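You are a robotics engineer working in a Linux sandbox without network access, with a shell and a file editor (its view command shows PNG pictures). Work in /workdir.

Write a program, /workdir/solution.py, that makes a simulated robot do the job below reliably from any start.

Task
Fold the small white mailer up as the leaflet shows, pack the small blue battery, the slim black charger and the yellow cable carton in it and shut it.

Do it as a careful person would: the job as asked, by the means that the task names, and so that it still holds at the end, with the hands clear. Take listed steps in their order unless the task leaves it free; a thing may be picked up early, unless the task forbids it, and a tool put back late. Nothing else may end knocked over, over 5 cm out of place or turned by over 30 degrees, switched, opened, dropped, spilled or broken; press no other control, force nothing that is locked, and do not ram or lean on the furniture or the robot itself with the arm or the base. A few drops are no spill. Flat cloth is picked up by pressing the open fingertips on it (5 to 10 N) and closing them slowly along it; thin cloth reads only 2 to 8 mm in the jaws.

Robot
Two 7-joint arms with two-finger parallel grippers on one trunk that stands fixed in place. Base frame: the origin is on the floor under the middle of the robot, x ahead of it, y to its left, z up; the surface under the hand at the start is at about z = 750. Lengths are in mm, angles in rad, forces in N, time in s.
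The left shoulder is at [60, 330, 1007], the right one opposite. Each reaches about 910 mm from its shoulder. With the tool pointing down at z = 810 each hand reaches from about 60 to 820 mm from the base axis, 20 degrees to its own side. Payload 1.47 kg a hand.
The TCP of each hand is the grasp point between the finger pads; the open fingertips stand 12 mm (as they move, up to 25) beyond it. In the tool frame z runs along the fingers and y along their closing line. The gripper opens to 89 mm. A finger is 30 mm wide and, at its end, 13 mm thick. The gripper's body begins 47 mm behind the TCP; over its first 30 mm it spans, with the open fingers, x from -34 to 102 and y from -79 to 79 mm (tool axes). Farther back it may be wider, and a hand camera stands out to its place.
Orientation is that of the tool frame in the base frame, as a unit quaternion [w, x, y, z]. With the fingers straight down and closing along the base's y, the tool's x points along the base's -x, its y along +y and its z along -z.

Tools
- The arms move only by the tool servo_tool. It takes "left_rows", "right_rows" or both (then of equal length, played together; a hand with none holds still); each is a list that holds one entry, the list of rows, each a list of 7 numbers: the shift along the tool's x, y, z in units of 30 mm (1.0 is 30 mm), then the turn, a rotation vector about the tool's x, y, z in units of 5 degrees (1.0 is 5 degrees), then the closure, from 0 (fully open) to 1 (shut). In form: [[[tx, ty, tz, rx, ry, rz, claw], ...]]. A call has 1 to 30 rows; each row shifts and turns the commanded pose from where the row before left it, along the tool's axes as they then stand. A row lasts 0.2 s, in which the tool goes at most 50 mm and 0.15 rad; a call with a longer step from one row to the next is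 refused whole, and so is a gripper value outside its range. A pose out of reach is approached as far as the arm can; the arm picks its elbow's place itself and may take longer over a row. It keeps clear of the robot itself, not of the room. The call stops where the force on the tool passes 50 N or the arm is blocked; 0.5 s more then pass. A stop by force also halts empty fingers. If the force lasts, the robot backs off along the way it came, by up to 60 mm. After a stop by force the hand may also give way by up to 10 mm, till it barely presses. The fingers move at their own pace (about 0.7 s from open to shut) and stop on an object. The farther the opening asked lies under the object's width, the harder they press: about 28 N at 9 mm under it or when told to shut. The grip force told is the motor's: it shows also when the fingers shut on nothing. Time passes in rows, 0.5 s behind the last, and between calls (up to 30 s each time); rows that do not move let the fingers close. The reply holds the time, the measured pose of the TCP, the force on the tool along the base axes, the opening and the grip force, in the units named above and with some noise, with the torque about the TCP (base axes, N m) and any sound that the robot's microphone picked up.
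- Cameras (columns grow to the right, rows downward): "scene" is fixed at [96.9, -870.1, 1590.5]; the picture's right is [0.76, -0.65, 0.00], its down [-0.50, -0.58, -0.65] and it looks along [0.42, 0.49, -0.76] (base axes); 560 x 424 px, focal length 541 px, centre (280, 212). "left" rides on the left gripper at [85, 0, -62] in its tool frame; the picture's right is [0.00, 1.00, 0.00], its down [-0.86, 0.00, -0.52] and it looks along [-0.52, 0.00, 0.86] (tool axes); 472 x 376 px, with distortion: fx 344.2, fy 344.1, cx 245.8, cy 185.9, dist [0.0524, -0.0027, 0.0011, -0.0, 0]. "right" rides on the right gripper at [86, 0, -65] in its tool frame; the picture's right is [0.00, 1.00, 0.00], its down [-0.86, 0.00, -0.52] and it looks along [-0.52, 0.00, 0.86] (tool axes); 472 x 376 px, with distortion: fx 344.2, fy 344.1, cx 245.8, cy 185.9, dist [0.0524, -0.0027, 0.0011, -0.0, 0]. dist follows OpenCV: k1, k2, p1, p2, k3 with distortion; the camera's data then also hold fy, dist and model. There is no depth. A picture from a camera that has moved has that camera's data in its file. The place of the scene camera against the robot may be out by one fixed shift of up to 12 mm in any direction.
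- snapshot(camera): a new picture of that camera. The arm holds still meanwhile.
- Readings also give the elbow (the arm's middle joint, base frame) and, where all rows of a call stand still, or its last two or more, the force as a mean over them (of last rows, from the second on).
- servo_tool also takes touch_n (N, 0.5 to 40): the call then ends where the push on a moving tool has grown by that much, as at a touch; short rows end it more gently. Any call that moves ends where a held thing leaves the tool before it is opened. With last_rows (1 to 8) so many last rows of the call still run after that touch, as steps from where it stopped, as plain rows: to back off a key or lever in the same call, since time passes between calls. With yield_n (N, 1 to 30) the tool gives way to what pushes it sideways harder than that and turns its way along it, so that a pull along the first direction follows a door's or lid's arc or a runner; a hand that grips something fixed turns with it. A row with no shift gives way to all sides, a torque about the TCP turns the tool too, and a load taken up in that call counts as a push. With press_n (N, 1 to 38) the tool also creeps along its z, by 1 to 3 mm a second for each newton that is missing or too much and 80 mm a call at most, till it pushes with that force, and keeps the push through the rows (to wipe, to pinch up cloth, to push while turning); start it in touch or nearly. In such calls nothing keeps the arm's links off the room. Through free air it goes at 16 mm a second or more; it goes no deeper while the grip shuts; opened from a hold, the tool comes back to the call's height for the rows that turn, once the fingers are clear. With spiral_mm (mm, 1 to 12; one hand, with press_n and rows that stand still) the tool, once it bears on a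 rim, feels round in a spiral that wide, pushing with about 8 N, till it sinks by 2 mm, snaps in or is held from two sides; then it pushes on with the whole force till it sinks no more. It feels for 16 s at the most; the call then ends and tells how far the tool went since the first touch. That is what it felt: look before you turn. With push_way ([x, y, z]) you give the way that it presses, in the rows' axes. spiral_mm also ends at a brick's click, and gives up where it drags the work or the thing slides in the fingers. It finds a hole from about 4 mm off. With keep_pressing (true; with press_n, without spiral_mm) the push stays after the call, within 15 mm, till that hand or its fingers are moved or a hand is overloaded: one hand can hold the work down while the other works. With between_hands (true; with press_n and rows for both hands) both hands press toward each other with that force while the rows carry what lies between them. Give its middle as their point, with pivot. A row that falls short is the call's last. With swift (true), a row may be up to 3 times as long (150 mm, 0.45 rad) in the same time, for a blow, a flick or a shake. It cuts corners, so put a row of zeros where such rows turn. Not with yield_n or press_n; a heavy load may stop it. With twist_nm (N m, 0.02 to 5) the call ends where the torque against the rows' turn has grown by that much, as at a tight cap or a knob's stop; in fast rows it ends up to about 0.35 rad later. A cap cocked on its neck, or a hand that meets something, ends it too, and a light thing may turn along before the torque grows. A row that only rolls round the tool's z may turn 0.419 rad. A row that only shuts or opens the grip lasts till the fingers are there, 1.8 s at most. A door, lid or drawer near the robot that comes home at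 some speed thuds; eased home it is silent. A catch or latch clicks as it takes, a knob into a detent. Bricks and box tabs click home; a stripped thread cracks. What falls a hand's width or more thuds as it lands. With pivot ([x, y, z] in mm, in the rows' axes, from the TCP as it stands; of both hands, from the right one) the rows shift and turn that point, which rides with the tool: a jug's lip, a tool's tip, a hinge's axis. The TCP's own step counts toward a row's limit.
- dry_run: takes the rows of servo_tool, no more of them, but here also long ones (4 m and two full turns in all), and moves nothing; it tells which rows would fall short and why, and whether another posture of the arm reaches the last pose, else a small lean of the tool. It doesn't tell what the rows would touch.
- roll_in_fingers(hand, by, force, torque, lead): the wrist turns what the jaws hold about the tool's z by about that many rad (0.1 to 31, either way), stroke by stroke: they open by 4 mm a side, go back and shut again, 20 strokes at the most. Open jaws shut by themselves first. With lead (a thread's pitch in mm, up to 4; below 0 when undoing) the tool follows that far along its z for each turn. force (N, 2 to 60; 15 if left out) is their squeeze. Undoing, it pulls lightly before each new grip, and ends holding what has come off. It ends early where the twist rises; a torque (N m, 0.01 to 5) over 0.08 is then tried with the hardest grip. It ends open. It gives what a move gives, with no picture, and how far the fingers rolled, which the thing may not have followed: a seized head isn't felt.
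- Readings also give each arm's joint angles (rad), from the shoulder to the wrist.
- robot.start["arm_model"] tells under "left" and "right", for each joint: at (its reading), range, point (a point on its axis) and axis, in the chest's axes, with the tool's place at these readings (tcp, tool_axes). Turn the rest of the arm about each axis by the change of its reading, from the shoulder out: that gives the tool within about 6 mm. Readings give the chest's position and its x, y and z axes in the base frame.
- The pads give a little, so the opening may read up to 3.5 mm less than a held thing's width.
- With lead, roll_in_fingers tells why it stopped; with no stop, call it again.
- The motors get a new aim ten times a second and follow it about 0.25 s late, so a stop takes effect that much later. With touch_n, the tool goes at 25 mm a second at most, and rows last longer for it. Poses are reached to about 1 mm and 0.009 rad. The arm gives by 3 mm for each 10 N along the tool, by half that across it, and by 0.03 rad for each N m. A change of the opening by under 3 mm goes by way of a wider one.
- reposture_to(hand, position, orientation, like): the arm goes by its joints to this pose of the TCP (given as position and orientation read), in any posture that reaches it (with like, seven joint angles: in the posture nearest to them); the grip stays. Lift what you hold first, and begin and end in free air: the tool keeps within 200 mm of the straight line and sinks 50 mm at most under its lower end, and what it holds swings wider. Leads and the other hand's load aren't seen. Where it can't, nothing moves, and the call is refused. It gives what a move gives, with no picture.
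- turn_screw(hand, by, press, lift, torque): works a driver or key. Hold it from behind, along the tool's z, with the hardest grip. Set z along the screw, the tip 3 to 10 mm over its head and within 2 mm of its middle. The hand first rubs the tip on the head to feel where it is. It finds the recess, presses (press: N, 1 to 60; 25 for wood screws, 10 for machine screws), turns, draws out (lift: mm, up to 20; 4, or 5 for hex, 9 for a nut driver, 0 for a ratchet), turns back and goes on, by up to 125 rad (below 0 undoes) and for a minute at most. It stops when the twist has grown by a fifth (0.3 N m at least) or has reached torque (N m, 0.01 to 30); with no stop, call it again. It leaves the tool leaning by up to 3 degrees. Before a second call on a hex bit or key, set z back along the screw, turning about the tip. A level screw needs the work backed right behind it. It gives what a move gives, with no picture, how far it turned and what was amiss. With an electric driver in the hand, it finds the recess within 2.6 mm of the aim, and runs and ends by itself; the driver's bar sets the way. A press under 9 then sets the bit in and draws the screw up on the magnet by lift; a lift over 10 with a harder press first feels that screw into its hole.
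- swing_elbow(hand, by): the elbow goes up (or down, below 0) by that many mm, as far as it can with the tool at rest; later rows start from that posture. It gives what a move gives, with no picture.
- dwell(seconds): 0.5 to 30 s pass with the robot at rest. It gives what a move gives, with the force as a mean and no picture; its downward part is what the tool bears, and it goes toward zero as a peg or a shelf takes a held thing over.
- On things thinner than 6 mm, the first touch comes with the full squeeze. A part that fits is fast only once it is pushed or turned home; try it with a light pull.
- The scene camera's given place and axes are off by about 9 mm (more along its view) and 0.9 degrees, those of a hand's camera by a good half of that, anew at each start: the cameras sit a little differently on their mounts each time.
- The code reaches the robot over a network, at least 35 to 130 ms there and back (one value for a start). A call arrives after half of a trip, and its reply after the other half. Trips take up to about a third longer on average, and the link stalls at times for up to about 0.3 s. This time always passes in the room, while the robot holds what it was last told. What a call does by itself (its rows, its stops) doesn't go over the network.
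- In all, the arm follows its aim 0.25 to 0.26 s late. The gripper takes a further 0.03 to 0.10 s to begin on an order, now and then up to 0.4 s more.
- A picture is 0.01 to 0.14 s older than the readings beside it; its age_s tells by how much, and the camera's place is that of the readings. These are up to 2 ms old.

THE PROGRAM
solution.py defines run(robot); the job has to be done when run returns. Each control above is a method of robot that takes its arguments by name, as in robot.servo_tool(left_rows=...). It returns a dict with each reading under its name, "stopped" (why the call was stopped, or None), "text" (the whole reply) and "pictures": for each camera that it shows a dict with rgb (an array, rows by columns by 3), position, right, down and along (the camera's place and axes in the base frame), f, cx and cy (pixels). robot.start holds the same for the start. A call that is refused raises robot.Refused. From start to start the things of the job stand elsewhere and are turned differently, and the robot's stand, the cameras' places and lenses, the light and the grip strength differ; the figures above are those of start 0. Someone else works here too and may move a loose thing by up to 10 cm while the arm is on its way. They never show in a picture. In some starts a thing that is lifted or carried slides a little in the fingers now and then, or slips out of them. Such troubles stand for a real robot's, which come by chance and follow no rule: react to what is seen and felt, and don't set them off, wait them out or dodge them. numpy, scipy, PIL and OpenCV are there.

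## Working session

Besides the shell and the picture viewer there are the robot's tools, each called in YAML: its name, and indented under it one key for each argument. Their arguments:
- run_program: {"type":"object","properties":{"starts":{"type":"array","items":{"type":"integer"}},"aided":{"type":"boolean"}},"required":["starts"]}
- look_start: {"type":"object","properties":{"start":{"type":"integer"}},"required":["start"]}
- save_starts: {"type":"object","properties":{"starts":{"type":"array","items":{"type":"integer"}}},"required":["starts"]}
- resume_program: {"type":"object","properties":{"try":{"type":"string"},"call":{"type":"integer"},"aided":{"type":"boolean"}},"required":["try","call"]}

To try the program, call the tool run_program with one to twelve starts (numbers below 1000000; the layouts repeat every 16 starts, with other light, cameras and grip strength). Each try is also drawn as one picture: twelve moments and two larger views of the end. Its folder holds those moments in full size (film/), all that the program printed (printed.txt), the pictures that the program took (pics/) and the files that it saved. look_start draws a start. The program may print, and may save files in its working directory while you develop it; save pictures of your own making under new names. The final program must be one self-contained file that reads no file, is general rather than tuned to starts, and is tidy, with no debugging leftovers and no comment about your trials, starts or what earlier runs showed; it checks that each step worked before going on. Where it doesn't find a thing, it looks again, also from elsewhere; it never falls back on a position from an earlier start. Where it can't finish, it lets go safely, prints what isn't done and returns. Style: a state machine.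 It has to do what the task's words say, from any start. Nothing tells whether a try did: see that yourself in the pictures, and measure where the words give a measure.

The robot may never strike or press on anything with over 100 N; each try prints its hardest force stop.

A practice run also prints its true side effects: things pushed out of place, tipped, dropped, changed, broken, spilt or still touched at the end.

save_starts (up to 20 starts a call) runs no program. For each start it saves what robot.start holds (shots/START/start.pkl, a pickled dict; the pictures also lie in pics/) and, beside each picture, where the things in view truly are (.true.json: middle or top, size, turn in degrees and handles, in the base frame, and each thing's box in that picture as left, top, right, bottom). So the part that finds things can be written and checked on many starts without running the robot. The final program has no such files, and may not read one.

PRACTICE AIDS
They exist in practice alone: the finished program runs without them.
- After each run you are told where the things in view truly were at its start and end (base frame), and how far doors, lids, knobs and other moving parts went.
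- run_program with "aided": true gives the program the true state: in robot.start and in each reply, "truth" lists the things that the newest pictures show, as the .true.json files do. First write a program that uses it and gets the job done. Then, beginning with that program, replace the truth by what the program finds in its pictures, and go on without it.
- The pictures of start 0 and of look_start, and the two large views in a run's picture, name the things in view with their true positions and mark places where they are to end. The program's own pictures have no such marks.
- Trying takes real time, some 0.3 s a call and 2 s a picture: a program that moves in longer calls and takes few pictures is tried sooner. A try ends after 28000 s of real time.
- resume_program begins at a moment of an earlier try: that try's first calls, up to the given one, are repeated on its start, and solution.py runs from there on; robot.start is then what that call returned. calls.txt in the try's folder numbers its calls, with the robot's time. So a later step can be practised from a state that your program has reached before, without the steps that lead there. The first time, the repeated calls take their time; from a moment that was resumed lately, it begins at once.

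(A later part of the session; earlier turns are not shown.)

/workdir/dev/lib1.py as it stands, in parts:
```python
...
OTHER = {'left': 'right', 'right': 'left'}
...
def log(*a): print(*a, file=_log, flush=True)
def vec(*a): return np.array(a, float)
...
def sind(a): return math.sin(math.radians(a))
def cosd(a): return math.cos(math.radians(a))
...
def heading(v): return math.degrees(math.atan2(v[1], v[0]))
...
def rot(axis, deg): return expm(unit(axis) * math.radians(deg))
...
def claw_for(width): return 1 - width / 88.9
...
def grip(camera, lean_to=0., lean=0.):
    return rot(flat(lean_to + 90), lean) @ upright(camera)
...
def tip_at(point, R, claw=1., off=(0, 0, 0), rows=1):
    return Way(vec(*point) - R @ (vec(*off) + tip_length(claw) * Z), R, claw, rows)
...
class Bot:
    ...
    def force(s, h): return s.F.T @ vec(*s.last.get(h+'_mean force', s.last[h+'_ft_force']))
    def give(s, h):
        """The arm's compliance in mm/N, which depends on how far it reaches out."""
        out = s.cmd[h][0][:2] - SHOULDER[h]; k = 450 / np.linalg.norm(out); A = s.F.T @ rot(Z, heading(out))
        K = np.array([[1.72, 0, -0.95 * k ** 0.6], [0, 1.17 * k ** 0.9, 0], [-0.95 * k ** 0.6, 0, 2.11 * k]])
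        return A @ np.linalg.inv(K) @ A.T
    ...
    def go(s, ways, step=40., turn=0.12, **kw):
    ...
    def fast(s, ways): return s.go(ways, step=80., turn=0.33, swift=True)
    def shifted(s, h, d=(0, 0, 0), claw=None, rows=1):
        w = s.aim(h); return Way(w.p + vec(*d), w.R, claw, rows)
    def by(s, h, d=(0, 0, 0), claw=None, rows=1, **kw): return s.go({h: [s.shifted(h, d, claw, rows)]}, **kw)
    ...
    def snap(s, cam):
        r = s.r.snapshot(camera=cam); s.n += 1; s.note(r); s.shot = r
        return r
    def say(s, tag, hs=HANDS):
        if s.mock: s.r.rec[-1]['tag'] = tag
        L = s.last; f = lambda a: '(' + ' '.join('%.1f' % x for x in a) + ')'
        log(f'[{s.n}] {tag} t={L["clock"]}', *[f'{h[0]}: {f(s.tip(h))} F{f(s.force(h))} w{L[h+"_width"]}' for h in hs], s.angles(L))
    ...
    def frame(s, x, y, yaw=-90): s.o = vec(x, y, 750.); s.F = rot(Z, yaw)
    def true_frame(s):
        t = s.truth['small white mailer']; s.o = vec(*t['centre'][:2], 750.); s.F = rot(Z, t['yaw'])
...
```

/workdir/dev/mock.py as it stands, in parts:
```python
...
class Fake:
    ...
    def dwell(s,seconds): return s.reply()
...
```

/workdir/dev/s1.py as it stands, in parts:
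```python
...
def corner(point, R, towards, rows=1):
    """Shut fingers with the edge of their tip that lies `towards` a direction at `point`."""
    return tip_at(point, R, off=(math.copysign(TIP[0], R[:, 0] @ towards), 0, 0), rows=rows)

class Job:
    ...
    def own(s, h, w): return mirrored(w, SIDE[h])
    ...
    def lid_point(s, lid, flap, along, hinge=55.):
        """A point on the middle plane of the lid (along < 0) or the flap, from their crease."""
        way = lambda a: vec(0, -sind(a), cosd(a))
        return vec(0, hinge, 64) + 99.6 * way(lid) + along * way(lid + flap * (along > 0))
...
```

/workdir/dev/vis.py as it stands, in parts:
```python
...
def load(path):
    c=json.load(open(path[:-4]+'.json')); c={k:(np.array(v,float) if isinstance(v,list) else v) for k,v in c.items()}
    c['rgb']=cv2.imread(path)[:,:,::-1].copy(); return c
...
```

```bash
cd /workdir; cat dev/mock.py; cat dev/vis.py; cat dev/build.sh dev/last.sh; ls runs/057_start8 runs/057_start8/pics | head -40; cat runs/057_start8/printed.txt | tail -30
```

```text
"""kinematic replay of solution.py: clearances per call. usage: mock.py [start] [first call shown]"""
import sys,os,pickle,importlib.util; sys.path.insert(0,'/workdir/dev')
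import numpy as np, geo
from geo import *
os.makedirs('/tmp/mock',exist_ok=True); os.chdir('/tmp/mock')
sp=importlib.util.spec_from_file_location('sol','/workdir/solution.py'); sol=importlib.util.module_from_spec(sp); sp.loader.exec_module(sol)
HS=('left','right')
class Fake:
    mock=True
    class Refused(Exception): pass
    def __init__(s,n):
        s.start=pickle.load(open(f'/workdir/shots/{n}/start.pkl','rb')); s.rec=[]; s.t=0
        s.start['truth']=[dict(name='small white mailer',centre=[484,35,751],yaw=-90,tilt=0)]+[dict(name=n,centre=c,yaw=y,size=z) for n,c,y,z in (('small blue battery',[651,280,759],-34,[55,71,19]),('slim black charger',[575,-246,758],107,[36,56,16]),('yellow cable carton',[587,-321,758],-111,[40,75,16]))]
        s.P={h:(V(*s.start[h+'_position']),Rot.from_quat(np.roll(s.start[h+'_orientation'],-1)).as_matrix(),0.) for h in HS}
        s.q={h:np.array(s.start[h+'_joint angles']) for h in HS}; s.arm={h:sol.Arm(s.start['arm_model'][h],s.start['chest position']) for h in HS}
    def reply(s):
        r=dict(text='',stopped=None,clock=round(s.t,1),pictures={})
        for h in HS:
            p,R,c=s.P[h]; r.update({h+'_position':p,h+'_orientation':np.roll(Rot.from_matrix(R).as_quat(),1),h+'_width':88.9*(1-c),h+'_ft_force':[0,0,0],h+'_torque':[0,0,0],h+'_gripper_force':0,h+'_joint angles':s.q[h],h+'_elbow':s.arm[h].elbow(s.q[h])})
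        return r
    def snapshot(s,camera): return s.reply()
    def swing_elbow(s,hand,by):
        a=s.arm[hand]; q=s.q[hand]; s.t+=1.3
        for i in range(200):
            at,S,ax,pt=a.forward(q); J=np.r_[np.cross(ax,at-pt).T/300,ax.T]; nl=np.linalg.svd(J)[2][-1]*.02
            q1=max((q+nl,q-nl),key=lambda x:a.elbow(x)[2]); q1=a.follow(q1,*s.P[hand][:2])
            if a.elbow(q1)[2]<=a.elbow(q)[2]: break
            q=q1
        s.q[hand]=q; return s.reply()
    def dwell(s,seconds): return s.reply()
    def servo_tool(s,left_rows=None,right_rows=None,**kw):
        b=sol.BOT; rows=dict(left=left_rows,right=right_rows); n=len((left_rows or right_rows)[0]); seq=[]
        for i in range(n):
            info={}; hit=False
            for h in HS:
                if not rows[h]: continue
                w=rows[h][0][i]; p,R,c=s.P[h]
                lim=3 if kw.get('swift') else 1
                assert 30*np.linalg.norm(w[:3])<=50*lim and np.radians(5*np.linalg.norm(w[3:6]))<=.15*lim,('row too long',w)
                s.P[h]=(p+R@V(*w[:3])*30,R@Rot.from_rotvec(np.radians(V(*w[3:6])*5)).as_matrix(),w[6])
                q=s.arm[h].follow(s.q[h],*s.P[h][:2]); e=np.linalg.norm(s.arm[h].forward(q)[0]-s.P[h][0]); s.q[h]=q; info[h]=(q.copy(),e)
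                if 'touch_n' in kw: hit|=bool(near(b.loc(*s.P[h][:2])+(w[6],),b.card,0))
            seq.append((dict(s.P),info))
            if hit: break
        s.t+=.2*len(seq)+.6
        s.rec.append(dict(seq=seq,o=b.o.copy(),F=b.F.copy(),card=dict(b.card),tag=b.tag,t=s.t)); return s.reply()
def report(f,first=0,lim=5):
    for k,c in enumerate(f.rec):
        if k+1<first: continue
        nx=f.rec[min(k+1,len(f.rec)-1)]; hh=999; worst={}; j7={}; err=0; n=len(c['seq']); j4=9; lim_=set(); ey=0
        for i,(P,info) in enumerate(c['seq']):
            t=(i+1)/n; ang={a:c['card'].get(a,0)*(1-t)+nx['card'].get(a,0)*t for a in {*c['card'],*nx['card']}}
            L={h:(c['F'].T@(P[h][0]-c['o']),c['F'].T@P[h][1],P[h][2]) for h in HS}
            if np.linalg.norm(L['left'][0]-L['right'][0])<330: hh=min(hh,handhand(L['left'],L['right']))
            for h in HS:
                if h not in info and ang==c['card']: continue
                for d,a,g in near(L[h],ang,lim):
                    if P[h][2]>.99 and g[:3] in ('pad','bac','hee','lin') and a in ('fw','base','table','lfe','lbe','rfe','rbe'): continue
                    key=h[0]+':'+a+'/'+g.rstrip('0123456789+-'); worst[key]=min(worst.get(key,99),d)
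            for h,(q,e) in info.items():
                j7[h[0]]=max(j7.get(h[0],0),round(np.degrees(q[6])),key=abs); err=max(err,e); j4=min(j4,q[3]); rg=f.arm[h].m['range']; lim_.update({h[0]+str(i+1) for i in range(6) if not rg[i,0]+.1<q[i]<rg[i,1]-.1}); ey=max(ey,f.arm[h].elbow(q)[1])
        print(k+1,c['tag'],'t%.0f'%c['t'],'hh%.0f'%hh if hh<60 else '',*['%sj7=%d'%x for x in j7.items() if abs(x[1])>140],'REACH%.0f'%err if err>2 else '','LIM%s'%lim_ if lim_ else '','EY%.0f'%ey if ey>410 else '',*['%sj56=%d,%d'%(h[0],*np.degrees(q[4:6])) for h,(q,e) in info.items() if q[5]<.25],*['%s%.0f'%x for x in sorted(worst.items(),key=lambda x:x[1])[:6]])
def pics(f,calls,az=-60,el=25):
    ims=[]
    for k in calls:
        c=f.rec[k-1]; P=c['seq'][-1][0]; nx=f.rec[min(k,len(f.rec)-1)]
        ims.append(draw(nx['card'],[(c['F'].T@(P[h][0]-c['o']),c['F'].T@P[h][1],P[h][2]) for h in HS],az,el)); cv2.putText(ims[-1],str(k),(5,20),0,.7,(255,255,0),2)
    save('a',ims,min(4,len(ims)))
if __name__=='__main__':
    f=Fake(8); sol.run(f)
    for k in eval(os.environ.get('Q','[]')): [print(k,{h:np.degrees(q).round().astype(int).tolist() for h,(q,e) in info.items()}) for P,info in f.rec[k-1]['seq']]
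    report(f,int(sys.argv[1]) if len(sys.argv)>1 else 0)
    if len(sys.argv)>2: pics(f,eval(sys.argv[2]),*map(float,sys.argv[3:]))
import json,cv2,numpy as np,glob
def load(path):
    c=json.load(open(path[:-4]+'.json')); c={k:(np.array(v,float) if isinstance(v,list) else v) for k,v in c.items()}
    c['rgb']=cv2.imread(path)[:,:,::-1].copy(); return c
def project(c,P):
    P=np.asarray(P,float); d=P-c['position']; z=d@c['along']; x=d@c['right']/z; y=d@c['down']/z
    if 'dist' in c:
        k1,k2,p1,p2,k3=c['dist']; r2=x*x+y*y; g=1+k1*r2+k2*r2*r2+k3*r2**3
        x,y=x*g+2*p1*x*y+p2*(r2+2*x*x),y*g+p1*(r2+2*y*y)+2*p2*x*y
    return np.stack([c['cx']+c['f']*x,c['cy']+c.get('fy',c['f'])*y],-1),z
def ortho(c,o,u,v,ur,vr,s):
    U,V=np.meshgrid(np.arange(ur[0],ur[1],1/s),np.arange(vr[1],vr[0],-1/s))
    P=np.asarray(o,float)+U[...,None]*np.asarray(u)+V[...,None]*np.asarray(v)
    q,z=project(c,P); q[z<1]=-10
    return cv2.remap(c['rgb'],q[...,0].astype('f4'),q[...,1].astype('f4'),cv2.INTER_CUBIC)
def grid(im,ur,vr,s,step=20):
    im=im.copy()
    for a in range(int(np.ceil(ur[0]/step))*step,ur[1],step):
        x=int((a-ur[0])*s); cv2.putText(im,str(a),(x-8,10),0,0.35,(255,255,0),1)
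        for b in range(int(np.ceil(vr[0]/step))*step,vr[1],step):
            y=int((vr[1]-b)*s); im[max(y-1,0):y+1,max(x-1,0):x+1]=(255,0,0); cv2.putText(im,str(b),(0,y+3),0,0.35,(255,255,0),1)
    return im
def save(n,im): cv2.imwrite('/workdir/pics/'+n+'.png',im[:,:,::-1])
#!/bin/bash
cd /workdir/dev; cat "$@" > /workdir/solution.py; python3 -m py_compile /workdir/solution.py
#!/bin/bash
cd /workdir; date +%T; for d in $(ls -d runs/* | tail -${1:-1}); do echo $d; cut -c1-${2:-230} $d/log.txt; done
runs/057_start8:
calls.txt
film
film.png
log.txt
pics
printed.txt
solution.py

runs/057_start8/pics:
261_left.json
261_left.png
325_left.json
325_left.png
```

```bash
cd /workdir; cat > dev/e20.py <<'EOF'
def run(robot):
    t0 = time.time(); b = Bot(robot); b.frame(0, 0, 0); R_, L_ = 'right', 'left'
    log('real start', t0)
    def view(h, x, y, z, cam, lean_to=0, lean=0): return tip_at((x, y, z), grip(cam, lean_to, lean), 0.)
    try:
        b.go({L_: [view(L_, 360, 130, 400, 180, 0, 12)], R_: [view(R_, 360, -130, 400, 180, 0, 12)]}, step=48, turn=0.14); b.say('a')
        b.snap(L_); b.snap(R_); b.snap('scene')
        b.go({L_: [view(L_, 480, 250, 330, 110, 0, 0)], R_: [view(R_, 480, -200, 330, 250, 0, 0)]}, step=48, turn=0.14); b.say('b')
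        b.snap(L_); b.snap(R_); b.snap('scene')
    except (RuntimeError, AssertionError) as e: log('ABORT', e)
    log('real end', time.time(), time.time() - t0, time.process_time())
EOF
dev/build.sh lib1.py e20.py; python3 - <<'EOF'
import json,glob
for i in range(16):
    t=json.load(open(glob.glob(f'/workdir/shots/{i}/pics/*scene.true.json')[0]))
    t=t if isinstance(t,list) else t.get('things',t)
    print(i,[(x['name'],x.get('centre'),x.get('size')) for x in t if x['name'] in('small white mailer','small blue battery','slim black charger','yellow cable carton')])
EOF
```

```text
0 [('small white mailer', [433.0, -15.0, 751.0], [176.0, 103.0, 3.0]), ('small blue battery', [664.0, 162.0, 759.0], [55.0, 71.0, 19.0]), ('slim black charger', [604.0, -228.0, 758.0], [36.0, 56.0, 16.0]), ('yellow cable carton', [686.0, -320.0, 758.0], [40.0, 75.0, 16.0])]
1 [('small white mailer', [592.0, -20.0, 751.0], [176.0, 103.0, 3.0]), ('small blue battery', [719.0, 205.0, 759.0], [55.0, 71.0, 19.0]), ('slim black charger', [636.0, -304.0, 758.0], [36.0, 56.0, 16.0]), ('yellow cable carton', [799.0, -206.0, 758.0], [40.0, 75.0, 16.0])]
2 [('small white mailer', [385.0, 43.0, 751.0], [176.0, 103.0, 3.0]), ('small blue battery', [581.0, 199.0, 759.0], [55.0, 71.0, 19.0]), ('slim black charger', [581.0, -183.0, 758.0], [36.0, 56.0, 16.0]), ('yellow cable carton', [589.0, -277.0, 758.0], [40.0, 75.0, 16.0])]
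3 [('small white mailer', [473.0, -58.0, 751.0], [176.0, 103.0, 3.0]), ('small blue battery', [569.0, 198.0, 759.0], [55.0, 71.0, 19.0]), ('slim black charger', [677.0, -167.0, 758.0], [36.0, 56.0, 16.0]), ('yellow cable carton', [684.0, -325.0, 758.0], [40.0, 75.0, 16.0])]
4 [('small white mailer', [515.0, 186.0, 751.0], [176.0, 103.0, 3.0]), ('small blue battery', [636.0, 347.0, 759.0], [55.0, 71.0, 19.0]), ('slim black charger', [627.0, -95.0, 758.0], [36.0, 56.0, 16.0]), ('yellow cable carton', [627.0, -180.0, 758.0], [40.0, 75.0, 16.0])]
5 [('small white mailer', [436.0, 34.0, 751.0], [176.0, 103.0, 3.0]), ('small blue battery', [587.0, 328.0, 759.0], [55.0, 71.0, 19.0]), ('slim black charger', [631.0, -311.0, 758.0], [36.0, 56.0, 16.0]), ('yellow cable carton', [707.0, -158.0, 758.0], [40.0, 75.0, 16.0])]
6 [('small white mailer', [571.0, 96.0, 751.0], [176.0, 103.0, 3.0]), ('small blue battery', [681.0, 348.0, 759.0], [55.0, 71.0, 19.0]), ('slim black charger', [795.0, -64.0, 758.0], [36.0, 56.0, 16.0]), ('yellow cable carton', [789.0, -208.0, 758.0], [40.0, 75.0, 16.0])]
7 [('small white mailer', [342.0, 128.0, 751.0], [176.0, 103.0, 3.0]), ('small blue battery', [525.0, 342.0, 759.0], [55.0, 71.0, 19.0]), ('slim black charger', [621.0, -92.0, 758.0], [36.0, 56.0, 16.0]), ('yellow cable carton', [520.0, -169.0, 758.0], [40.0, 75.0, 16.0])]
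8 [('small white mailer', [484.0, 35.0, 751.0], [176.0, 103.0, 3.0]), ('small blue battery', [651.0, 280.0, 759.0], [55.0, 71.0, 19.0]), ('slim black charger', [575.0, -246.0, 758.0], [36.0, 56.0, 16.0]), ('yellow cable carton', [587.0, -321.0, 758.0], [40.0, 75.0, 16.0])]
9 [('small white mailer', [613.0, 115.0, 751.0], [176.0, 103.0, 3.0]), ('small blue battery', [635.0, 436.0, 759.0], [55.0, 71.0, 19.0]), ('slim black charger', [742.0, -61.0, 758.0], [36.0, 56.0, 16.0]), ('yellow cable carton', [733.0, -169.0, 758.0], [40.0, 75.0, 16.0])]
10 [('small white mailer', [409.0, 86.0, 751.0], [176.0, 103.0, 3.0]), ('small blue battery', [665.0, 170.0, 759.0], [55.0, 71.0, 19.0]), ('slim black charger', [704.0, -88.0, 758.0], [36.0, 56.0, 16.0]), ('yellow cable carton', [539.0, -253.0, 758.0], [40.0, 75.0, 16.0])]
11 [('small white mailer', [580.0, -80.0, 751.0], [176.0, 103.0, 3.0]), ('small blue battery', [708.0, 208.0, 759.0], [55.0, 71.0, 19.0]), ('slim black charger', [728.0, -272.0, 758.0], [36.0, 56.0, 16.0]), ('yellow cable carton', [795.0, -387.0, 758.0], [40.0, 75.0, 16.0])]
12 [('small white mailer', [432.0, 64.0, 751.0], [176.0, 103.0, 3.0]), ('small blue battery', [669.0, 242.0, 759.0], [55.0, 71.0, 19.0]), ('slim black charger', [610.0, -81.0, 758.0], [36.0, 56.0, 16.0]), ('yellow cable carton', [590.0, -194.0, 758.0], [40.0, 75.0, 16.0])]
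13 [('small white mailer', [457.0, -38.0, 751.0], [176.0, 103.0, 3.0]), ('small blue battery', [528.0, 152.0, 759.0], [55.0, 71.0, 19.0]), ('slim black charger', [645.0, -216.0, 758.0], [36.0, 56.0, 16.0]), ('yellow cable carton', [636.0, -339.0, 758.0], [40.0, 75.0, 16.0])]
14 [('small white mailer', [480.0, -29.0, 751.0], [176.0, 103.0, 3.0]), ('small blue battery', [563.0, 220.0, 759.0], [55.0, 71.0, 19.0]), ('slim black charger', [561.0, -391.0, 758.0], [36.0, 56.0, 16.0]), ('yellow cable carton', [655.0, -299.0, 758.0], [40.0, 75.0, 16.0])]
15 [('small white mailer', [478.0, 22.0, 751.0], [176.0, 103.0, 3.0]), ('small blue battery', [532.0, 260.0, 759.0], [55.0, 71.0, 19.0]), ('slim black charger', [591.0, -328.0, 758.0], [36.0, 56.0, 16.0]), ('yellow cable carton', [651.0, -177.0, 758.0], [40.0, 75.0, 16.0])]
```

run_program:
  starts: [0,1,2,3]
  aided: true

```text
start 0: the program ran to its end; ended at 12 s after 9 calls; force stops 0; side effects: none; picture: runs/058_start0/film.png
truly, at the start (base frame, mm): small white mailer middle [433.0, -15.0, 751.0], turned -122.0 degrees; small blue battery middle [664.0, 162.0, 759.0], turned 31.0 degrees; small white mailer inside top [436.0, -17.0, 753.0], turned -122.0 degrees; slim black charger middle [604.0, -228.0, 758.0], turned -109.0 degrees; yellow cable carton middle [686.0, -320.0, 758.0], turned 59.0 degrees; small white mailer left front ear middle [420.0, 120.0, 751.0], turned to -0.0 degrees (shut 90.0, open 0.0); small white mailer left outer wall middle [496.0, 87.0, 751.0], turned to -0.0 degrees (shut 90.0, open 0.0); small white mailer left wall top middle [515.0, 117.0, 751.0], turned to -0.0 degrees (shut 90.0, open 0.0); small white mailer left inner wall middle [533.0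, 146.0, 751.0], turned to -0.0 degrees (shut 90.0, open 0.0); small white mailer front wall middle [362.0, 29.0, 751.0], turned to 0.0 degrees (shut 90.0, open 0.0); small white mailer left back ear middle [559.0, 33.0, 751.0], turned to 0.0 degrees (shut 90.0, open 0.0); small white mailer back wall middle [503.0, -59.0, 751.0], turned to -0.0 degrees (shut 90.0, open 0.0); small white mailer left lid wing middle [625.0, -17.0, 751.0], turned to 0.0 degrees (shut 90.0, open 0.0); small white mailer right front ear middle [306.0, -63.0, 751.0], turned to -0.0 degrees (shut 90.0, open 0.0); small white mailer right outer wall middle [369.0, -116.0, 751.0], turned to -0.0 degrees (shut 90.0, open 0.0); small white mailer lid middle [572.0, -102.0, 751.0], turned to -0.0 degrees (shut 90.0, open 0.0)
truly, at the end (base frame, mm): small white mailer middle [433.0, -15.0, 751.0], turned -122.0 degrees; small blue battery middle [664.0, 162.0, 759.0], turned 31.0 degrees; small white mailer inside top [436.0, -17.0, 753.0], turned -122.0 degrees; slim black charger middle [604.0, -228.0, 758.0], turned -109.0 degrees; yellow cable carton middle [686.0, -320.0, 758.0], turned 59.0 degrees; red switch of the socket block middle [430.0, 355.0, 778.0], turned to -12.0 degrees (shut -12.0, open 12.0); small white mailer right lid wing middle [519.0, -186.0, 751.0], turned to 0.0 degrees (shut 90.0, open 0.0); small white mailer right back ear middle [445.0, -149.0, 751.0], turned to 0.0 degrees (shut 90.0, open 0.0); small white mailer left inner wall middle [533.0, 146.0, 751.0], turned to -0.0 degrees (shut 90.0, open 0.0); small white mailer left wall top middle [515.0, 117.0, 751.0], turned to -0.0 degrees (shut 90.0, open 0.0); small white mailer lid middle [572.0, -102.0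, 751.0], turned to -0.0 degrees (shut 90.0, open 0.0); small white mailer right outer wall middle [369.0, -116.0, 751.0], turned to -0.0 degrees (shut 90.0, open 0.0); small white mailer left front ear middle [420.0, 120.0, 751.0], turned to -0.0 degrees (shut 90.0, open 0.0); small white mailer right wall top middle [351.0, -146.0, 751.0], turned to -0.0 degrees (shut 90.0, open 0.0); small white mailer back wall middle [503.0, -59.0, 751.0], turned to -0.0 degrees (shut 90.0, open 0.0); small white mailer right inner wall middle [333.0, -175.0, 751.0], turned to -0.0 degrees (shut 90.0, open 0.0)
truly, parts that move: small white mailer left front ear turns from 90 (shut) to 0 (open) degrees: -0 at the start, -0 to -0 on the way, -0 at the end; small white mailer left outer wall turns from 90 (shut) to 0 (open) degrees: -0 at the start, -0 to -0 on the way, -0 at the end; small white mailer left wall top turns from 90 (shut) to 0 (open) degrees: -0 at the start, -0 to -0 on the way, -0 at the end; small white mailer left inner wall turns from 90 (shut) to 0 (open) degrees: -0 at the start, -0 to -0 on the way, -0 at the end; small white mailer front wall turns from 90 (shut) to 0 (open) degrees: 0 at the start, 0 to 0 on the way, 0 at the end; small white mailer left back ear turns from 90 (shut) to 0 (open) degrees: 0 at the start, 0 to 0 on the way, 0 at the end; small white mailer back wall turns from 90 (shut) to 0 (open) degrees: -0 at the start, -0 to -0 on the way, -0 at the end; small white mailer left lid wing turns from 90 (shut) to 0 (open) degrees: 0 at the start, 0 to 0 on the way, 0 at the end

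start 1: the program ran to its end; ended at 12 s after 9 calls; force stops 0; side effects: none; picture: runs/058_start1/film.png
truly, at the start (base frame, mm): small white mailer middle [592.0, -20.0, 751.0], turned 159.0 degrees; small blue battery middle [719.0, 205.0, 759.0], turned -171.0 degrees; small white mailer inside top [591.0, -24.0, 753.0], turned 159.0 degrees; slim black charger middle [636.0, -304.0, 758.0], turned 56.0 degrees; yellow cable carton middle [799.0, -206.0, 758.0], turned -159.0 degrees; small white mailer right inner wall middle [416.0, 47.0, 751.0], turned to -0.0 degrees (shut 90.0, open 0.0); small white mailer right lid wing middle [440.0, -138.0, 751.0], turned to 0.0 degrees (shut 90.0, open 0.0); small white mailer tuck flap middle [507.0, -247.0, 751.0], turned to -0.0 degrees (shut 90.0, open 0.0); small white mailer right wall top middle [448.0, 35.0, 751.0], turned to -0.0 degrees (shut 90.0, open 0.0); small white mailer lid middle [534.0, -174.0, 751.0], turned to -0.0 degrees (shut 90.0, open 0.0); small white mailer right outer wall middle [480.0, 22.0, 751.0], turned to -0.0 degrees (shut 90.0, open 0.0); small white mailer right front ear middle [521.0, 94.0, 751.0], turned to -0.0 degrees (shut 90.0, open 0.0); small white mailer right back ear middle [463.0, -58.0, 751.0], turned to 0.0 degrees (shut 90.0, open 0.0); small white mailer back wall middle [563.0, -98.0, 751.0], turned to -0.0 degrees (shut 90.0, open 0.0); small white mailer left lid wing middle [628.0, -209.0, 751.0], turned to 0.0 degrees (shut 90.0, open 0.0); small white mailer front wall middle [622.0, 57.0, 751.0], turned to 0.0 degrees (shut 90.0, open 0.0)
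truly, at the end (base frame, mm): small white mailer middle [592.0, -20.0, 751.0], turned 159.0 degrees; small blue battery middle [719.0, 205.0, 759.0], turned -171.0 degrees; small white mailer inside top [591.0, -24.0, 753.0], turned 159.0 degrees; slim black charger middle [636.0, -304.0, 758.0], turned 56.0 degrees; yellow cable carton middle [799.0, -206.0, 758.0], turned -159.0 degrees; small white mailer tuck flap middle [507.0, -247.0, 751.0], turned to -0.0 degrees (shut 90.0, open 0.0); small white mailer lid middle [534.0, -174.0, 751.0], turned to -0.0 degrees (shut 90.0, open 0.0); small white mailer right lid wing middle [440.0, -138.0, 751.0], turned to 0.0 degrees (shut 90.0, open 0.0); small white mailer back wall middle [563.0, -98.0, 751.0], turned to -0.0 degrees (shut 90.0, open 0.0); small white mailer right back ear middle [463.0, -58.0, 751.0], turned to 0.0 degrees (shut 90.0, open 0.0); small white mailer left lid wing middle [628.0, -209.0, 751.0], turned to 0.0 degrees (shut 90.0, open 0.0); small white mailer right front ear middle [521.0, 94.0, 751.0], turned to -0.0 degrees (shut 90.0, open 0.0); small white mailer left back ear middle [664.0, -135.0, 751.0], turned to 0.0 degrees (shut 90.0, open 0.0); small white mailer right inner wall middle [416.0, 47.0, 751.0], turned to -0.0 degrees (shut 90.0, open 0.0); small white mailer right wall top middle [448.0, 35.0, 751.0], turned to -0.0 degrees (shut 90.0, open 0.0); small white mailer right outer wall middle [480.0, 22.0, 751.0], turned to -0.0 degrees (shut 90.0, open 0.0)
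truly, parts that move: small white mailer right inner wall turns from 90 (shut) to 0 (open) degrees: -0 at the start, -0 to -0 on the way, -0 at the end; small white mailer right lid wing turns from 90 (shut) to 0 (open) degrees: 0 at the start, 0 to 0 on the way, 0 at the end; small white mailer tuck flap turns from 90 (shut) to 0 (open) degrees: -0 at the start, -0 to -0 on the way, -0 at the end; small white mailer right wall top turns from 90 (shut) to 0 (open) degrees: -0 at the start, -0 to -0 on the way, -0 at the end; small white mailer lid turns from 90 (shut) to 0 (open) degrees: -0 at the start, -0 to -0 on the way, -0 at the end; small white mailer right outer wall turns from 90 (shut) to 0 (open) degrees: -0 at the start, -0 to -0 on the way, -0 at the end; small white mailer right front ear turns from 90 (shut) to 0 (open) degrees: -0 at the start, -0 to -0 on the way, -0 at the end; small white mailer right back ear turns from 90 (shut) to 0 (open) degrees: 0 at the start, 0 to 0 on the way, 0 at the end

start 2: the program ran to its end; ended at 12 s after 9 calls; force stops 0; side effects: none; picture: runs/058_start2/film.png
truly, at the start (base frame, mm): small white mailer middle [385.0, 43.0, 751.0], turned -105.0 degrees; small blue battery middle [581.0, 199.0, 759.0], turned 66.0 degrees; small white mailer inside top [389.0, 42.0, 753.0], turned -105.0 degrees; slim black charger middle [581.0, -183.0, 758.0], turned 5.0 degrees; yellow cable carton middle [589.0, -277.0, 758.0], turned 8.0 degrees; small white mailer left inner wall middle [433.0, 225.0, 751.0], turned to -0.0 degrees (shut 90.0, open 0.0); small white mailer left wall top middle [424.0, 192.0, 751.0], turned to -0.0 degrees (shut 90.0, open 0.0); small white mailer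 left outer wall middle [415.0, 159.0, 751.0], turned to -0.0 degrees (shut 90.0, open 0.0); small white mailer left back ear middle [491.0, 126.0, 751.0], turned to 0.0 degrees (shut 90.0, open 0.0); small white mailer right back ear middle [437.0, -82.0, 751.0], turned to 0.0 degrees (shut 90.0, open 0.0); small white mailer left lid wing middle [569.0, 98.0, 751.0], turned to 0.0 degrees (shut 90.0, open 0.0); small white mailer right inner wall middle [337.0, -140.0, 751.0], turned to -0.0 degrees (shut 90.0, open 0.0); small white mailer right wall top middle [346.0, -107.0, 751.0], turned to -0.0 degrees (shut 90.0, open 0.0); small white mailer left front ear middle [333.0, 167.0, 751.0], turned to -0.0 degrees (shut 90.0, open 0.0); small white mailer right lid wing middle [519.0, -96.0, 751.0], turned to 0.0 degrees (shut 90.0, open 0.0); small white mailer right outer wall middle [355.0, -73.0, 751.0], turned to -0.0 degrees (shut 90.0, open 0.0)
truly, at the end (base frame, mm): small white mailer middle [385.0, 43.0, 751.0], turned -105.0 degrees; small blue battery middle [581.0, 199.0, 759.0], turned 66.0 degrees; small white mailer inside top [389.0, 42.0, 753.0], turned -105.0 degrees; slim black charger middle [581.0, -183.0, 758.0], turned 5.0 degrees; yellow cable carton middle [589.0, -277.0, 758.0], turned 8.0 degrees; small white mailer left inner wall middle [433.0, 225.0, 751.0], turned to -0.0 degrees (shut 90.0, open 0.0); small white mailer left wall top middle [424.0, 192.0, 751.0], turned to -0.0 degrees (shut 90.0, open 0.0); small white mailer right lid wing middle [519.0, -96.0, 751.0], turned to 0.0 degrees (shut 90.0, open 0.0); small white mailer left outer wall middle [415.0, 159.0, 751.0], turned to -0.0 degrees (shut 90.0, open 0.0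); small white mailer right back ear middle [437.0, -82.0, 751.0], turned to 0.0 degrees (shut 90.0, open 0.0); small white mailer left back ear middle [491.0, 126.0, 751.0], turned to 0.0 degrees (shut 90.0, open 0.0); small white mailer right inner wall middle [337.0, -140.0, 751.0], turned to -0.0 degrees (shut 90.0, open 0.0); small white mailer right wall top middle [346.0, -107.0, 751.0], turned to -0.0 degrees (shut 90.0, open 0.0); small white mailer left front ear middle [333.0, 167.0, 751.0], turned to -0.0 degrees (shut 90.0, open 0.0); small white mailer right outer wall middle [355.0, -73.0, 751.0], turned to -0.0 degrees (shut 90.0, open 0.0); small white mailer left lid wing middle [569.0, 98.0, 751.0], turned to 0.0 degrees (shut 90.0, open 0.0)
truly, parts that move: small white mailer left inner wall turns from 90 (shut) to 0 (open) degrees: -0 at the start, -0 to -0 on the way, -0 at the end; small white mailer left wall top turns from 90 (shut) to 0 (open) degrees: -0 at the start, -0 to -0 on the way, -0 at the end; small white mailer left outer wall turns from 90 (shut) to 0 (open) degrees: -0 at the start, -0 to -0 on the way, -0 at the end; small white mailer left back ear turns from 90 (shut) to 0 (open) degrees: 0 at the start, 0 to 0 on the way, 0 at the end; small white mailer right back ear turns from 90 (shut) to 0 (open) degrees: 0 at the start, 0 to 0 on the way, 0 at the end; small white mailer left lid wing turns from 90 (shut) to 0 (open) degrees: 0 at the start, 0 to 0 on the way, 0 at the end; small white mailer right inner wall turns from 90 (shut) to 0 (open) degrees: -0 at the start, -0 to -0 on the way, -0 at the end; small white mailer right wall top turns from 90 (shut) to 0 (open) degrees: -0 at the start, -0 to -0 on the way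, -0 at the end

start 3: the program ran to its end; ended at 11 s after 9 calls; force stops 0; side effects: none; picture: runs/058_start3/film.png
truly, at the start (base frame, mm): small white mailer middle [473.0, -58.0, 751.0], turned -69.0 degrees; small blue battery middle [569.0, 198.0, 759.0], turned -42.0 degrees; small white mailer inside top [477.0, -56.0, 753.0], turned -69.0 degrees; slim black charger middle [677.0, -167.0, 758.0], turned -6.0 degrees; yellow cable carton middle [684.0, -325.0, 758.0], turned -42.0 degrees; small white mailer left wall top middle [417.0, 86.0, 751.0], turned to -0.0 degrees (shut 90.0, open 0.0); small white mailer left outer wall middle [429.0, 54.0, 751.0], turned to -0.0 degrees (shut 90.0, open 0.0); small white mailer left inner wall middle [404.0, 118.0, 751.0], turned to -0.0 degrees (shut 90.0, open 0.0); small white mailer left front ear middle [358.0, 13.0, 751.0], turned to -0.0 degrees (shut 90.0, open 0.0); small white mailer right front ear middle [436.0, -188.0, 751.0], turned to -0.0 degrees (shut 90.0, open 0.0); small white mailer left back ear middle [510.0, 72.0, 751.0], turned to 0.0 degrees (shut 90.0, open 0.0); small white mailer right outer wall middle [517.0, -170.0, 751.0], turned to -0.0 degrees (shut 90.0, open 0.0); small white mailer right wall top middle [530.0, -202.0, 751.0], turned to -0.0 degrees (shut 90.0, open 0.0); small white mailer front wall middle [396.0, -88.0, 751.0], turned to 0.0 degrees (shut 90.0, open 0.0); small white mailer right inner wall middle [542.0, -234.0, 751.0], turned to -0.0 degrees (shut 90.0, open 0.0); small white mailer back wall middle [551.0, -27.0, 751.0], turned to -0.0 degrees (shut 90.0, open 0.0)
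truly, at the end (base frame, mm): small white mailer middle [473.0, -58.0, 751.0], turned -69.0 degrees; small blue battery middle [569.0, 198.0, 759.0], turned -42.0 degrees; small white mailer inside top [477.0, -56.0, 753.0], turned -69.0 degrees; slim black charger middle [677.0, -167.0, 758.0], turned -6.0 degrees; yellow cable carton middle [684.0, -325.0, 758.0], turned -42.0 degrees; small white mailer right front ear middle [436.0, -188.0, 751.0], turned to -0.0 degrees (shut 90.0, open 0.0); small white mailer right outer wall middle [517.0, -170.0, 751.0], turned to -0.0 degrees (shut 90.0, open 0.0); small white mailer right wall top middle [530.0, -202.0, 751.0], turned to -0.0 degrees (shut 90.0, open 0.0); small white mailer right inner wall middle [542.0, -234.0, 751.0], turned to -0.0 degrees (shut 90.0, open 0.0); red switch of the socket block middle [430.0, 405.0, 778.0], turned to -12.0 degrees (shut -12.0, open 12.0); small white mailer right back ear middle [588.0, -128.0, 751.0], turned to 0.0 degrees (shut 90.0, open 0.0); small white mailer front wall middle [396.0, -88.0, 751.0], turned to 0.0 degrees (shut 90.0, open 0.0); small white mailer left inner wall middle [404.0, 118.0, 751.0], turned to -0.0 degrees (shut 90.0, open 0.0); small white mailer left wall top middle [417.0, 86.0, 751.0], turned to -0.0 degrees (shut 90.0, open 0.0); small white mailer left back ear middle [510.0, 72.0, 751.0], turned to 0.0 degrees (shut 90.0, open 0.0); small white mailer back wall middle [551.0, -27.0, 751.0], turned to -0.0 degrees (shut 90.0, open 0.0)
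truly, parts that move: small white mailer left wall top turns from 90 (shut) to 0 (open) degrees: -0 at the start, -0 to -0 on the way, -0 at the end; small white mailer left outer wall turns from 90 (shut) to 0 (open) degrees: -0 at the start, -0 to -0 on the way, -0 at the end; small white mailer left inner wall turns from 90 (shut) to 0 (open) degrees: -0 at the start, -0 to -0 on the way, -0 at the end; small white mailer left front ear turns from 90 (shut) to 0 (open) degrees: -0 at the start, -0 to -0 on the way, -0 at the end; small white mailer right front ear turns from 90 (shut) to 0 (open) degrees: -0 at the start, -0 to -0 on the way, -0 at the end; small white mailer left back ear turns from 90 (shut) to 0 (open) degrees: 0 at the start, 0 to 0 on the way, 0 at the end; small white mailer right outer wall turns from 90 (shut) to 0 (open) degrees: -0 at the start, -0 to -0 on the way, -0 at the end; small white mailer right wall top turns from 90 (shut) to 0 (open) degrees: -0 at the start, -0 to -0 on the way, -0 at the end
```

```bash
cd /workdir; dev/last.sh 4
```

```text
13:45:38
runs/058_start0
real start 1797860703.5671763
[1] a t=1.7 l: (363.1 132.5 400.0) F(0.1 0.7 0.3) w88.9 r: (360.8 -130.2 399.7) F(-0.6 -0.5 -0.5) w88.9  M=[433. -15.   1.] y-122 t0
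[6] b t=11.4 l: (480.1 248.6 329.3) F(0.4 -0.1 0.3) w88.9 r: (479.0 -201.0 330.1) F(-0.6 -0.7 -0.1) w88.9  M=[433. -15.   1.] y-122 t0
real end 1797860722.8779955 19.310819625854492 1.944684363
runs/058_start1
real start 1797860703.5687802
[1] a t=1.5 l: (360.7 127.6 399.3) F(0.1 -0.2 -0.7) w89.0 r: (360.3 -130.1 399.5) F(0.8 -0.1 -0.3) w88.7  M=[592. -20.   1.] y159 t0
[6] b t=11.3 l: (479.7 251.3 330.3) F(0.3 0.3 -1.0) w89.0 r: (479.5 -199.9 329.3) F(0.4 0.3 -0.3) w88.7  M=[592. -20.   1.] y159 t0
real end 1797860724.459984 20.891204595565796 2.035471098
runs/058_start2
real start 1797860703.533161
[1] a t=1.7 l: (356.7 129.1 399.3) F(0.7 0.3 -0.3) w88.6 r: (360.5 -129.5 401.1) F(-0.6 0.2 0.0) w88.7  M=[385.  43.   1.] y-105 t0
[6] b t=11.3 l: (479.8 250.7 330.5) F(-0.3 0.1 0.3) w88.6 r: (479.3 -199.7 330.0) F(-0.3 -0.3 -0.1) w88.7  M=[385.  43.   1.] y-105 t0
real end 1797860723.59059 20.057430028915405 2.091665932
runs/058_start3
real start 1797860703.5875714
[1] a t=1.3 l: (361.2 130.6 398.2) F(-0.2 0.0 -0.3) w88.8 r: (361.4 -133.0 397.9) F(-0.1 -0.8 0.1) w88.9  M=[473. -58.   1.] y-69 t0
[6] b t=10.6 l: (480.2 250.4 330.2) F(1.0 0.0 0.2) w88.8 r: (479.3 -199.1 330.1) F(-0.2 0.1 0.7) w88.9  M=[473. -58.   1.] y-69 t0
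real end 1797860722.8008733 19.213302612304688 1.94106463
```

```bash
cd /workdir
cat > dev/r1.py <<'EOF'
def tuck_angles(v, z, hinge):
    d = vec(hinge - v, z - 64); r = np.linalg.norm(d)
    flap = math.degrees(math.acos((r * r - 99.6 ** 2 - 55 ** 2) / (2 * 99.6 * 55)))
    return math.degrees(math.atan2(d[0], d[1])) - heading((99.6 + 55 * cosd(flap), 55 * sind(flap))), flap
def tuck(s, h):
    b = s.b; m = lambda w: s.own(h, w); o = OTHER[h]
    def at(lid, flap, width=0., u=50, out=0.):
        hinge = np.interp(lid, (0, 45), (56.5, 58.)); T = rot(X, lid + flap)
        return m(tip_at(s.lid_point(lid, flap, 25, hinge) + u * X + out * T[:, 1], T @ grip(0, 0, 90), claw_for(width)))
    b.go({h: [m(tip_at((190, 0, 200), grip(90, 0, 45))), at(0, 0, 50, 150), at(0, 0, 50, 100)]}, step=48, turn=0.14)
    b.go({h: [at(0, 0, 50)] + [at(0, 0, w) for w in (30, 15, 0, 0, 0)]}); b.say('pinched')
    for f0, f1 in ((7, 49), (56, 84)):
        b.go({h: [at(0, f) for f in np.linspace(f0, f1, 6)]}); b.card['tf'] = f1; b.say(f'flap {f1}')
    for l0, l1 in ((4, 20), (25, 45)):
        b.go({h: [at(l, np.interp(l, (0, 45), (84, 96))) for l in np.linspace(l0, l1, 5)]}); b.card.update(l=l1, tf=np.interp(l1, (0, 45), (84, 96))); b.say(f'lid {l1}')
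    for zs in ((84, 76, 69), (65, 61), (58, 56)):
        b.go({h: [at(*tuck_angles(-50.5, z, 58)) for z in zs]}); lid, flap = tuck_angles(-50.5, zs[-1], 58); b.card.update(l=lid + 6, tf=flap, bw=84); b.say(f'tip {zs[-1]} {lid:.0f} {flap:.0f}')
    b.snap(o); b.say('seen')
    def on(lid, gap=0., u=25, rows=1):
        T = rot(X, lid - 90); return s.own(o, corner(s.lid_point(lid, 0, -25, 57) + u * X + (1.4 + gap) * T[:, 2], T @ grip(180, 0, 62), -Z, rows))
    b.go({o: [b.shifted(o, b.give(o) @ b.force(o) + 3 * Z, rows=2), on(lid, 16, 100), on(lid, 12), on(lid, 3)]}); b.say('over lid')
    b.go({o: [on(lid, -2.5, rows=3)]}); b.say('on lid')
    b.go({h: [at(lid, flap, w, out=max(0, w - 3) / 2) for w in (5, 9, 9, 9)]}); b.say('opened')
    b.go({h: [at(lid, flap, 9, u, 3) for u in (70, 100, 130)]}); b.say('out')
    for a in ((70, 74), (78, 82), (85, 88), (90, 92), (94, 95), (97, 98)):
        b.go({o: [on(x, -1, rows=2) for x in a]}); b.card.update(l=min(90, a[1]), tf=90); b.say(f'lid {a[1]}')
        if b.force(o)[2] > 13: break
    b.by(o, (0, 0, 12), rows=4); b.say('eased'); b.by(o, (30, 0, 50), rows=3); b.say('up')
def run(robot):
    j = Job(robot); b = j.b; R_, L_ = 'right', 'left'
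    try:
        b.frame(391, 20); b.card.update(fw=84, bw=84, **{n + k: 90 for n in 'lr' for k in ('ow', 'wt', 'iw', 'fe', 'be', 'lw')})
        if b.mock: b.fast({R_: [tip_at((82, 0, 81), grip(175, -5, 82))], L_: [j.own(L_, tip_at((41, -58, 98), grip(180), 0.6))]})
        else: b.true_frame()
        b.say('start'); log(b.o, heading(b.F[:, 0]))
        b.go({L_: [j.own(L_, tip_at((150, -50, 170), grip(180, 0, 30)))]})
        tuck(j, L_)
        b.r.dwell(seconds=3); b.snap(L_); b.say('end'); b.snap(R_); b.snap('scene'); b.last = b.shot; b.say('end')
    except (RuntimeError, AssertionError) as e: log('ABORT', e)
EOF
dev/build.sh lib1.py s1.py r1.py; python3 dev/mock.py 2 '[9,11,14,21]' -50 20
```

```text
2  t4    
3  t5    EY429
4  t7    
5  t13     r:rwt/pad0 r:row/pad1 r:riw/pad1
6 pinched t15     l:tf/back-7 l:tf/pad-4 r:rwt/pad0 r:row/pad1 r:riw/pad1
7 flap 49 t18     l:tf/back-4 l:tf/pad-0 r:rwt/pad0 r:row/pad1 r:riw/pad1
8 flap 84 t20     l:tf/back-8 l:tf/pad-6 r:rwt/pad0 r:row/pad1 r:riw/pad1 l:llw/back4
9 lid 20 t22     l:tf/back-6 l:tf/pad-6 r:rwt/pad0 r:row/pad1 r:rlw/pad1 r:riw/pad1
10 lid 45 t24     l:tf/pad-5 l:tf/back-4 l:llw/back-0 r:rwt/pad0 r:rlw/pad1 r:row/pad1
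11 tip 69 57 96 t25  lj7=-146    l:tf/pad-2 l:tf/back-2 l:llw/back-1 r:rwt/pad0 r:rlw/pad1 r:row/pad1
12 tip 61 61 96 t26  lj7=-152    l:tf/back-2 l:tf/pad-2 l:llw/back-1 r:rwt/pad0 r:rlw/pad1 r:row/pad1
13 seen t27  lj7=-155    l:tf/back-2 l:tf/pad-2 l:llw/back-1 r:rwt/pad0 r:rlw/pad1 r:l/pad1
14 over lid t29  rj7=-168    l:tf/back-2 l:tf/pad-2 l:llw/back-1 r:l/pad1 r:rlw/pad1 l:liw/pad1
15 on lid t31     r:l/pad-2 l:tf/back-2 l:tf/pad-2 l:llw/back-1 l:liw/pad1 l:low/pad1
16 opened t32  lj7=-155    l:llw/back-3 l:tf/back-0 l:tf/pad-0 l:llw/pad0 l:lwt/pad1 l:liw/pad1
17 out t33  lj7=-156    r:l/pad-2 l:llw/back-1 l:tf/pad-0 l:llw/pad0 l:lwt/pad1 l:liw/pad1
18 lid 74 t35     r:l/pad-6 r:l/back0
19 lid 82 t36     r:l/pad-6 r:l/back0
20 lid 88 t37  rj7=-148    r:l/pad-6 r:l/back0
21 lid 92 t39  rj7=-154    r:l/pad-6 r:l/back-2
22 lid 95 t40  rj7=-159    r:l/back-5 r:l/pad-5
23 lid 98 t42  rj7=-164    r:l/back-7 r:l/pad-4 r:l/heel0 r:l/link0 r:tf/link1 r:tf/heel2
24 eased t43  rj7=-163    r:l/back-6 r:l/pad-5 r:l/link3 r:tf/link3 r:l/heel3 r:tf/heel5
25 end t44  rj7=-159   
```

View /workdir/pics/a.png

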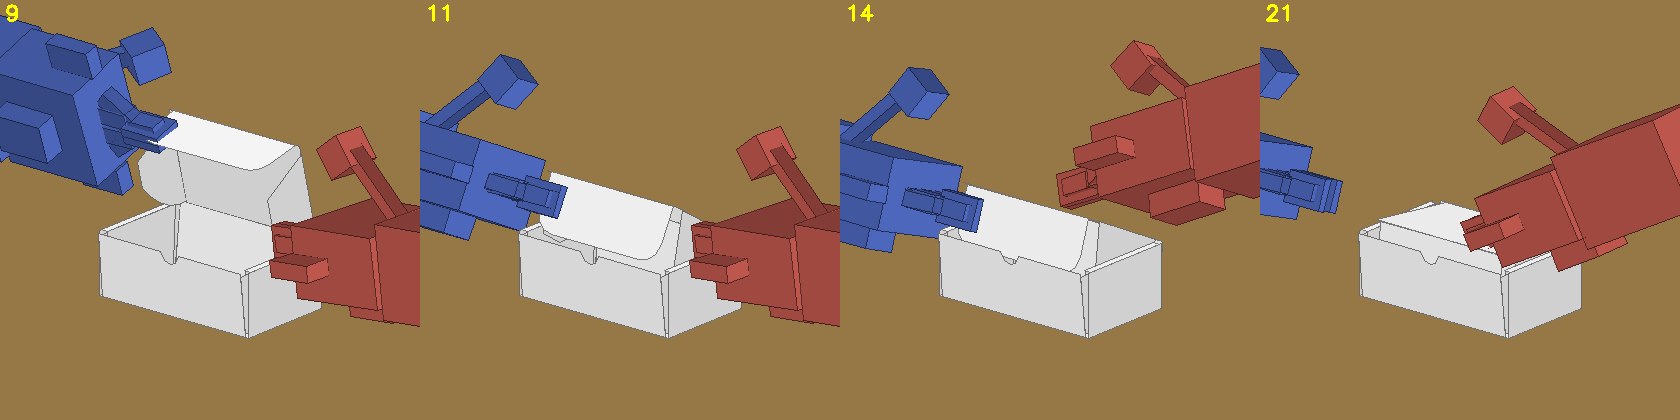

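```bash
cd /workdir; sed -i 's/T = rot(X, lid - 90); return s.own(o, corner(s.lid_point(lid, 0, -25, 57) + u \* X + (1.4 + gap) \* T\[:, 2\]/T = rot(X, min(lid, 84) - 90); return s.own(o, corner(s.lid_point(lid, 0, -25, 57) + u * X + (1.4 + gap) * T[:, 2]/' dev/r1.py; dev/build.sh lib1.py s1.py r1.py
```

```text
(no output)
```

resume_program:
  try: "057_start8"
  call: 253
  aided: true

```text
start 8: the program crashed; ended at 483 s after 29 calls; force stops 0; side effects: spares mailer flap is still touched; spares mailer left dust is still touched; spares mailer left roll is still touched; picture: runs/059_start8/film.png
truly, at the start (base frame, mm): small white mailer middle [484.0, 35.0, 751.0], turned -89.0 degrees; small blue battery middle [651.0, 280.0, 759.0], turned -34.0 degrees; small white mailer inside top [488.0, 35.0, 753.0], turned -89.0 degrees; slim black charger middle [575.0, -246.0, 758.0], turned 107.0 degrees; yellow cable carton middle [587.0, -321.0, 758.0], turned -111.0 degrees; small white mailer left front ear middle [401.0, 141.0, 751.0], turned to -0.0 degrees (shut 90.0, open 0.0); small white mailer left outer wall middle [482.0, 155.0, 751.0], turned to -0.0 degrees (shut 90.0, open 0.0); small white mailer left wall top middle [482.0, 190.0, 751.0], turned to -0.0 degrees (shut 90.0, open 0.0); small white mailer left inner wall middle [481.0, 224.0, 751.0], turned to 0.0 degrees (shut 90.0, open 0.0); small white mailer front wall middle [401.0, 34.0, 751.0], turned to 0.0 degrees (shut 90.0, open 0.0); small white mailer left back ear middle [564.0, 143.0, 751.0], turned to 0.0 degrees (shut 90.0, open 0.0); small white mailer right inner wall middle [486.0, -154.0, 751.0], turned to 0.0 degrees (shut 90.0, open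 0.0); small white mailer right wall top middle [485.0, -120.0, 751.0], turned to -0.0 degrees (shut 90.0, open 0.0); small white mailer back wall middle [567.0, 36.0, 751.0], turned to -0.0 degrees (shut 90.0, open 0.0); small white mailer right front ear middle [403.0, -74.0, 751.0], turned to -0.0 degrees (shut 90.0, open 0.0); small white mailer right outer wall middle [485.0, -85.0, 751.0], turned to -0.0 degrees (shut 90.0, open 0.0)
truly, at the end (base frame, mm): small white mailer middle [400.0, 96.0, 756.0], turned -95.0 degrees; slim black charger middle [402.0, 148.0, 766.0], turned 85.0 degrees; small white mailer left wall top middle [401.0, 181.0, 819.0], turned to 90.7 degrees (shut 90.0, open 0.0); small white mailer left lid wing middle [402.0, 173.0, 819.0], turned to 88.9 degrees (shut 90.0, open 0.0); small white mailer left inner wall middle [403.0, 177.0, 788.0], turned to 88.6 degrees (shut 90.0, open 0.0); small white mailer left outer wall middle [404.0, 184.0, 788.0], turned to 89.5 degrees (shut 90.0, open 0.0); small white mailer tuck flap middle [344.0, 100.0, 833.0], turned to 81.7 degrees (shut 90.0, open 0.0); small white mailer right wall top middle [387.0, 11.0, 819.0], turned to 91.2 degrees (shut 90.0, open 0.0); small white mailer front wall middle [343.0, 100.0, 782.0], turned to 84.1 degrees (shut 90.0, open 0.0); small white mailer lid middle [403.0, 95.0, 841.0], turned to 69.9 degrees (shut 90.0, open 0.0); small white mailer right lid wing middle [389.0, 19.0, 819.0], turned to 89.7 degrees (shut 90.0, open 0.0); small white mailer right outer wall middle [390.0, 8.0, 788.0], turned to 89.5 degrees (shut 90.0, open 0.0); small white mailer right inner wall middle [390.0, 15.0, 788.0], turned to 88.2 degrees (shut 90.0, open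 0.0); small white mailer right back ear middle [421.0, 8.0, 791.0], turned to 89.4 degrees (shut 90.0, open 0.0); small white mailer right front ear middle [358.0, 14.0, 785.0], turned to 89.4 degrees (shut 90.0, open 0.0); small white mailer back wall middle [451.0, 91.0, 793.0], turned to 85.2 degrees (shut 90.0, open 0.0)
truly, parts that move: small white mailer left front ear turns from 90 (shut) to 0 (open) degrees: -0 at the start, -0 to 89.5 on the way, 89.4 at the end; small white mailer left outer wall turns from 90 (shut) to 0 (open) degrees: -0 at the start, -0 to 89.6 on the way, 89.5 at the end; small white mailer left wall top turns from 90 (shut) to 0 (open) degrees: -0 at the start, -0 to 93.2 on the way, 90.7 at the end; small white mailer left inner wall turns from 90 (shut) to 0 (open) degrees: 0 at the start, 0 to 88.6 on the way, 88.6 at the end; small white mailer front wall turns from 90 (shut) to 0 (open) degrees: 0 at the start, 0 to 88.1 on the way, 84.1 at the end; small white mailer left back ear turns from 90 (shut) to 0 (open) degrees: 0 at the start, 0 to 0 on the way, 0 at the end; small white mailer right inner wall turns from 90 (shut) to 0 (open) degrees: 0 at the start, 0 to 109.1 on the way, 88.2 at the end; small white mailer right wall top turns from 90 (shut) to 0 (open) degrees: -0 at the start, -0 to 98.4 on the way, 91.2 at the end
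Traceback (most recent call last):
  File "solution.py", line 495, in run
    b.r.dwell(seconds=3); b.snap(L_); b.say('end'); b.snap(R_); b.snap('scene'); b.last = b.shot; b.say('end')
                                                                                                  ~~~~~^^^^^^^
  File "solution.py", line 182, in say
    log(f'[{s.n}] {tag} t={L["clock"]}', *[f'{h[0]}: {f(s.tip(h))} F{f(s.force(h))} w{L[h+"_width"]}' for h in hs], s.angles(L))
                           ~^^^^^^^^^
KeyError: 'clock'
```

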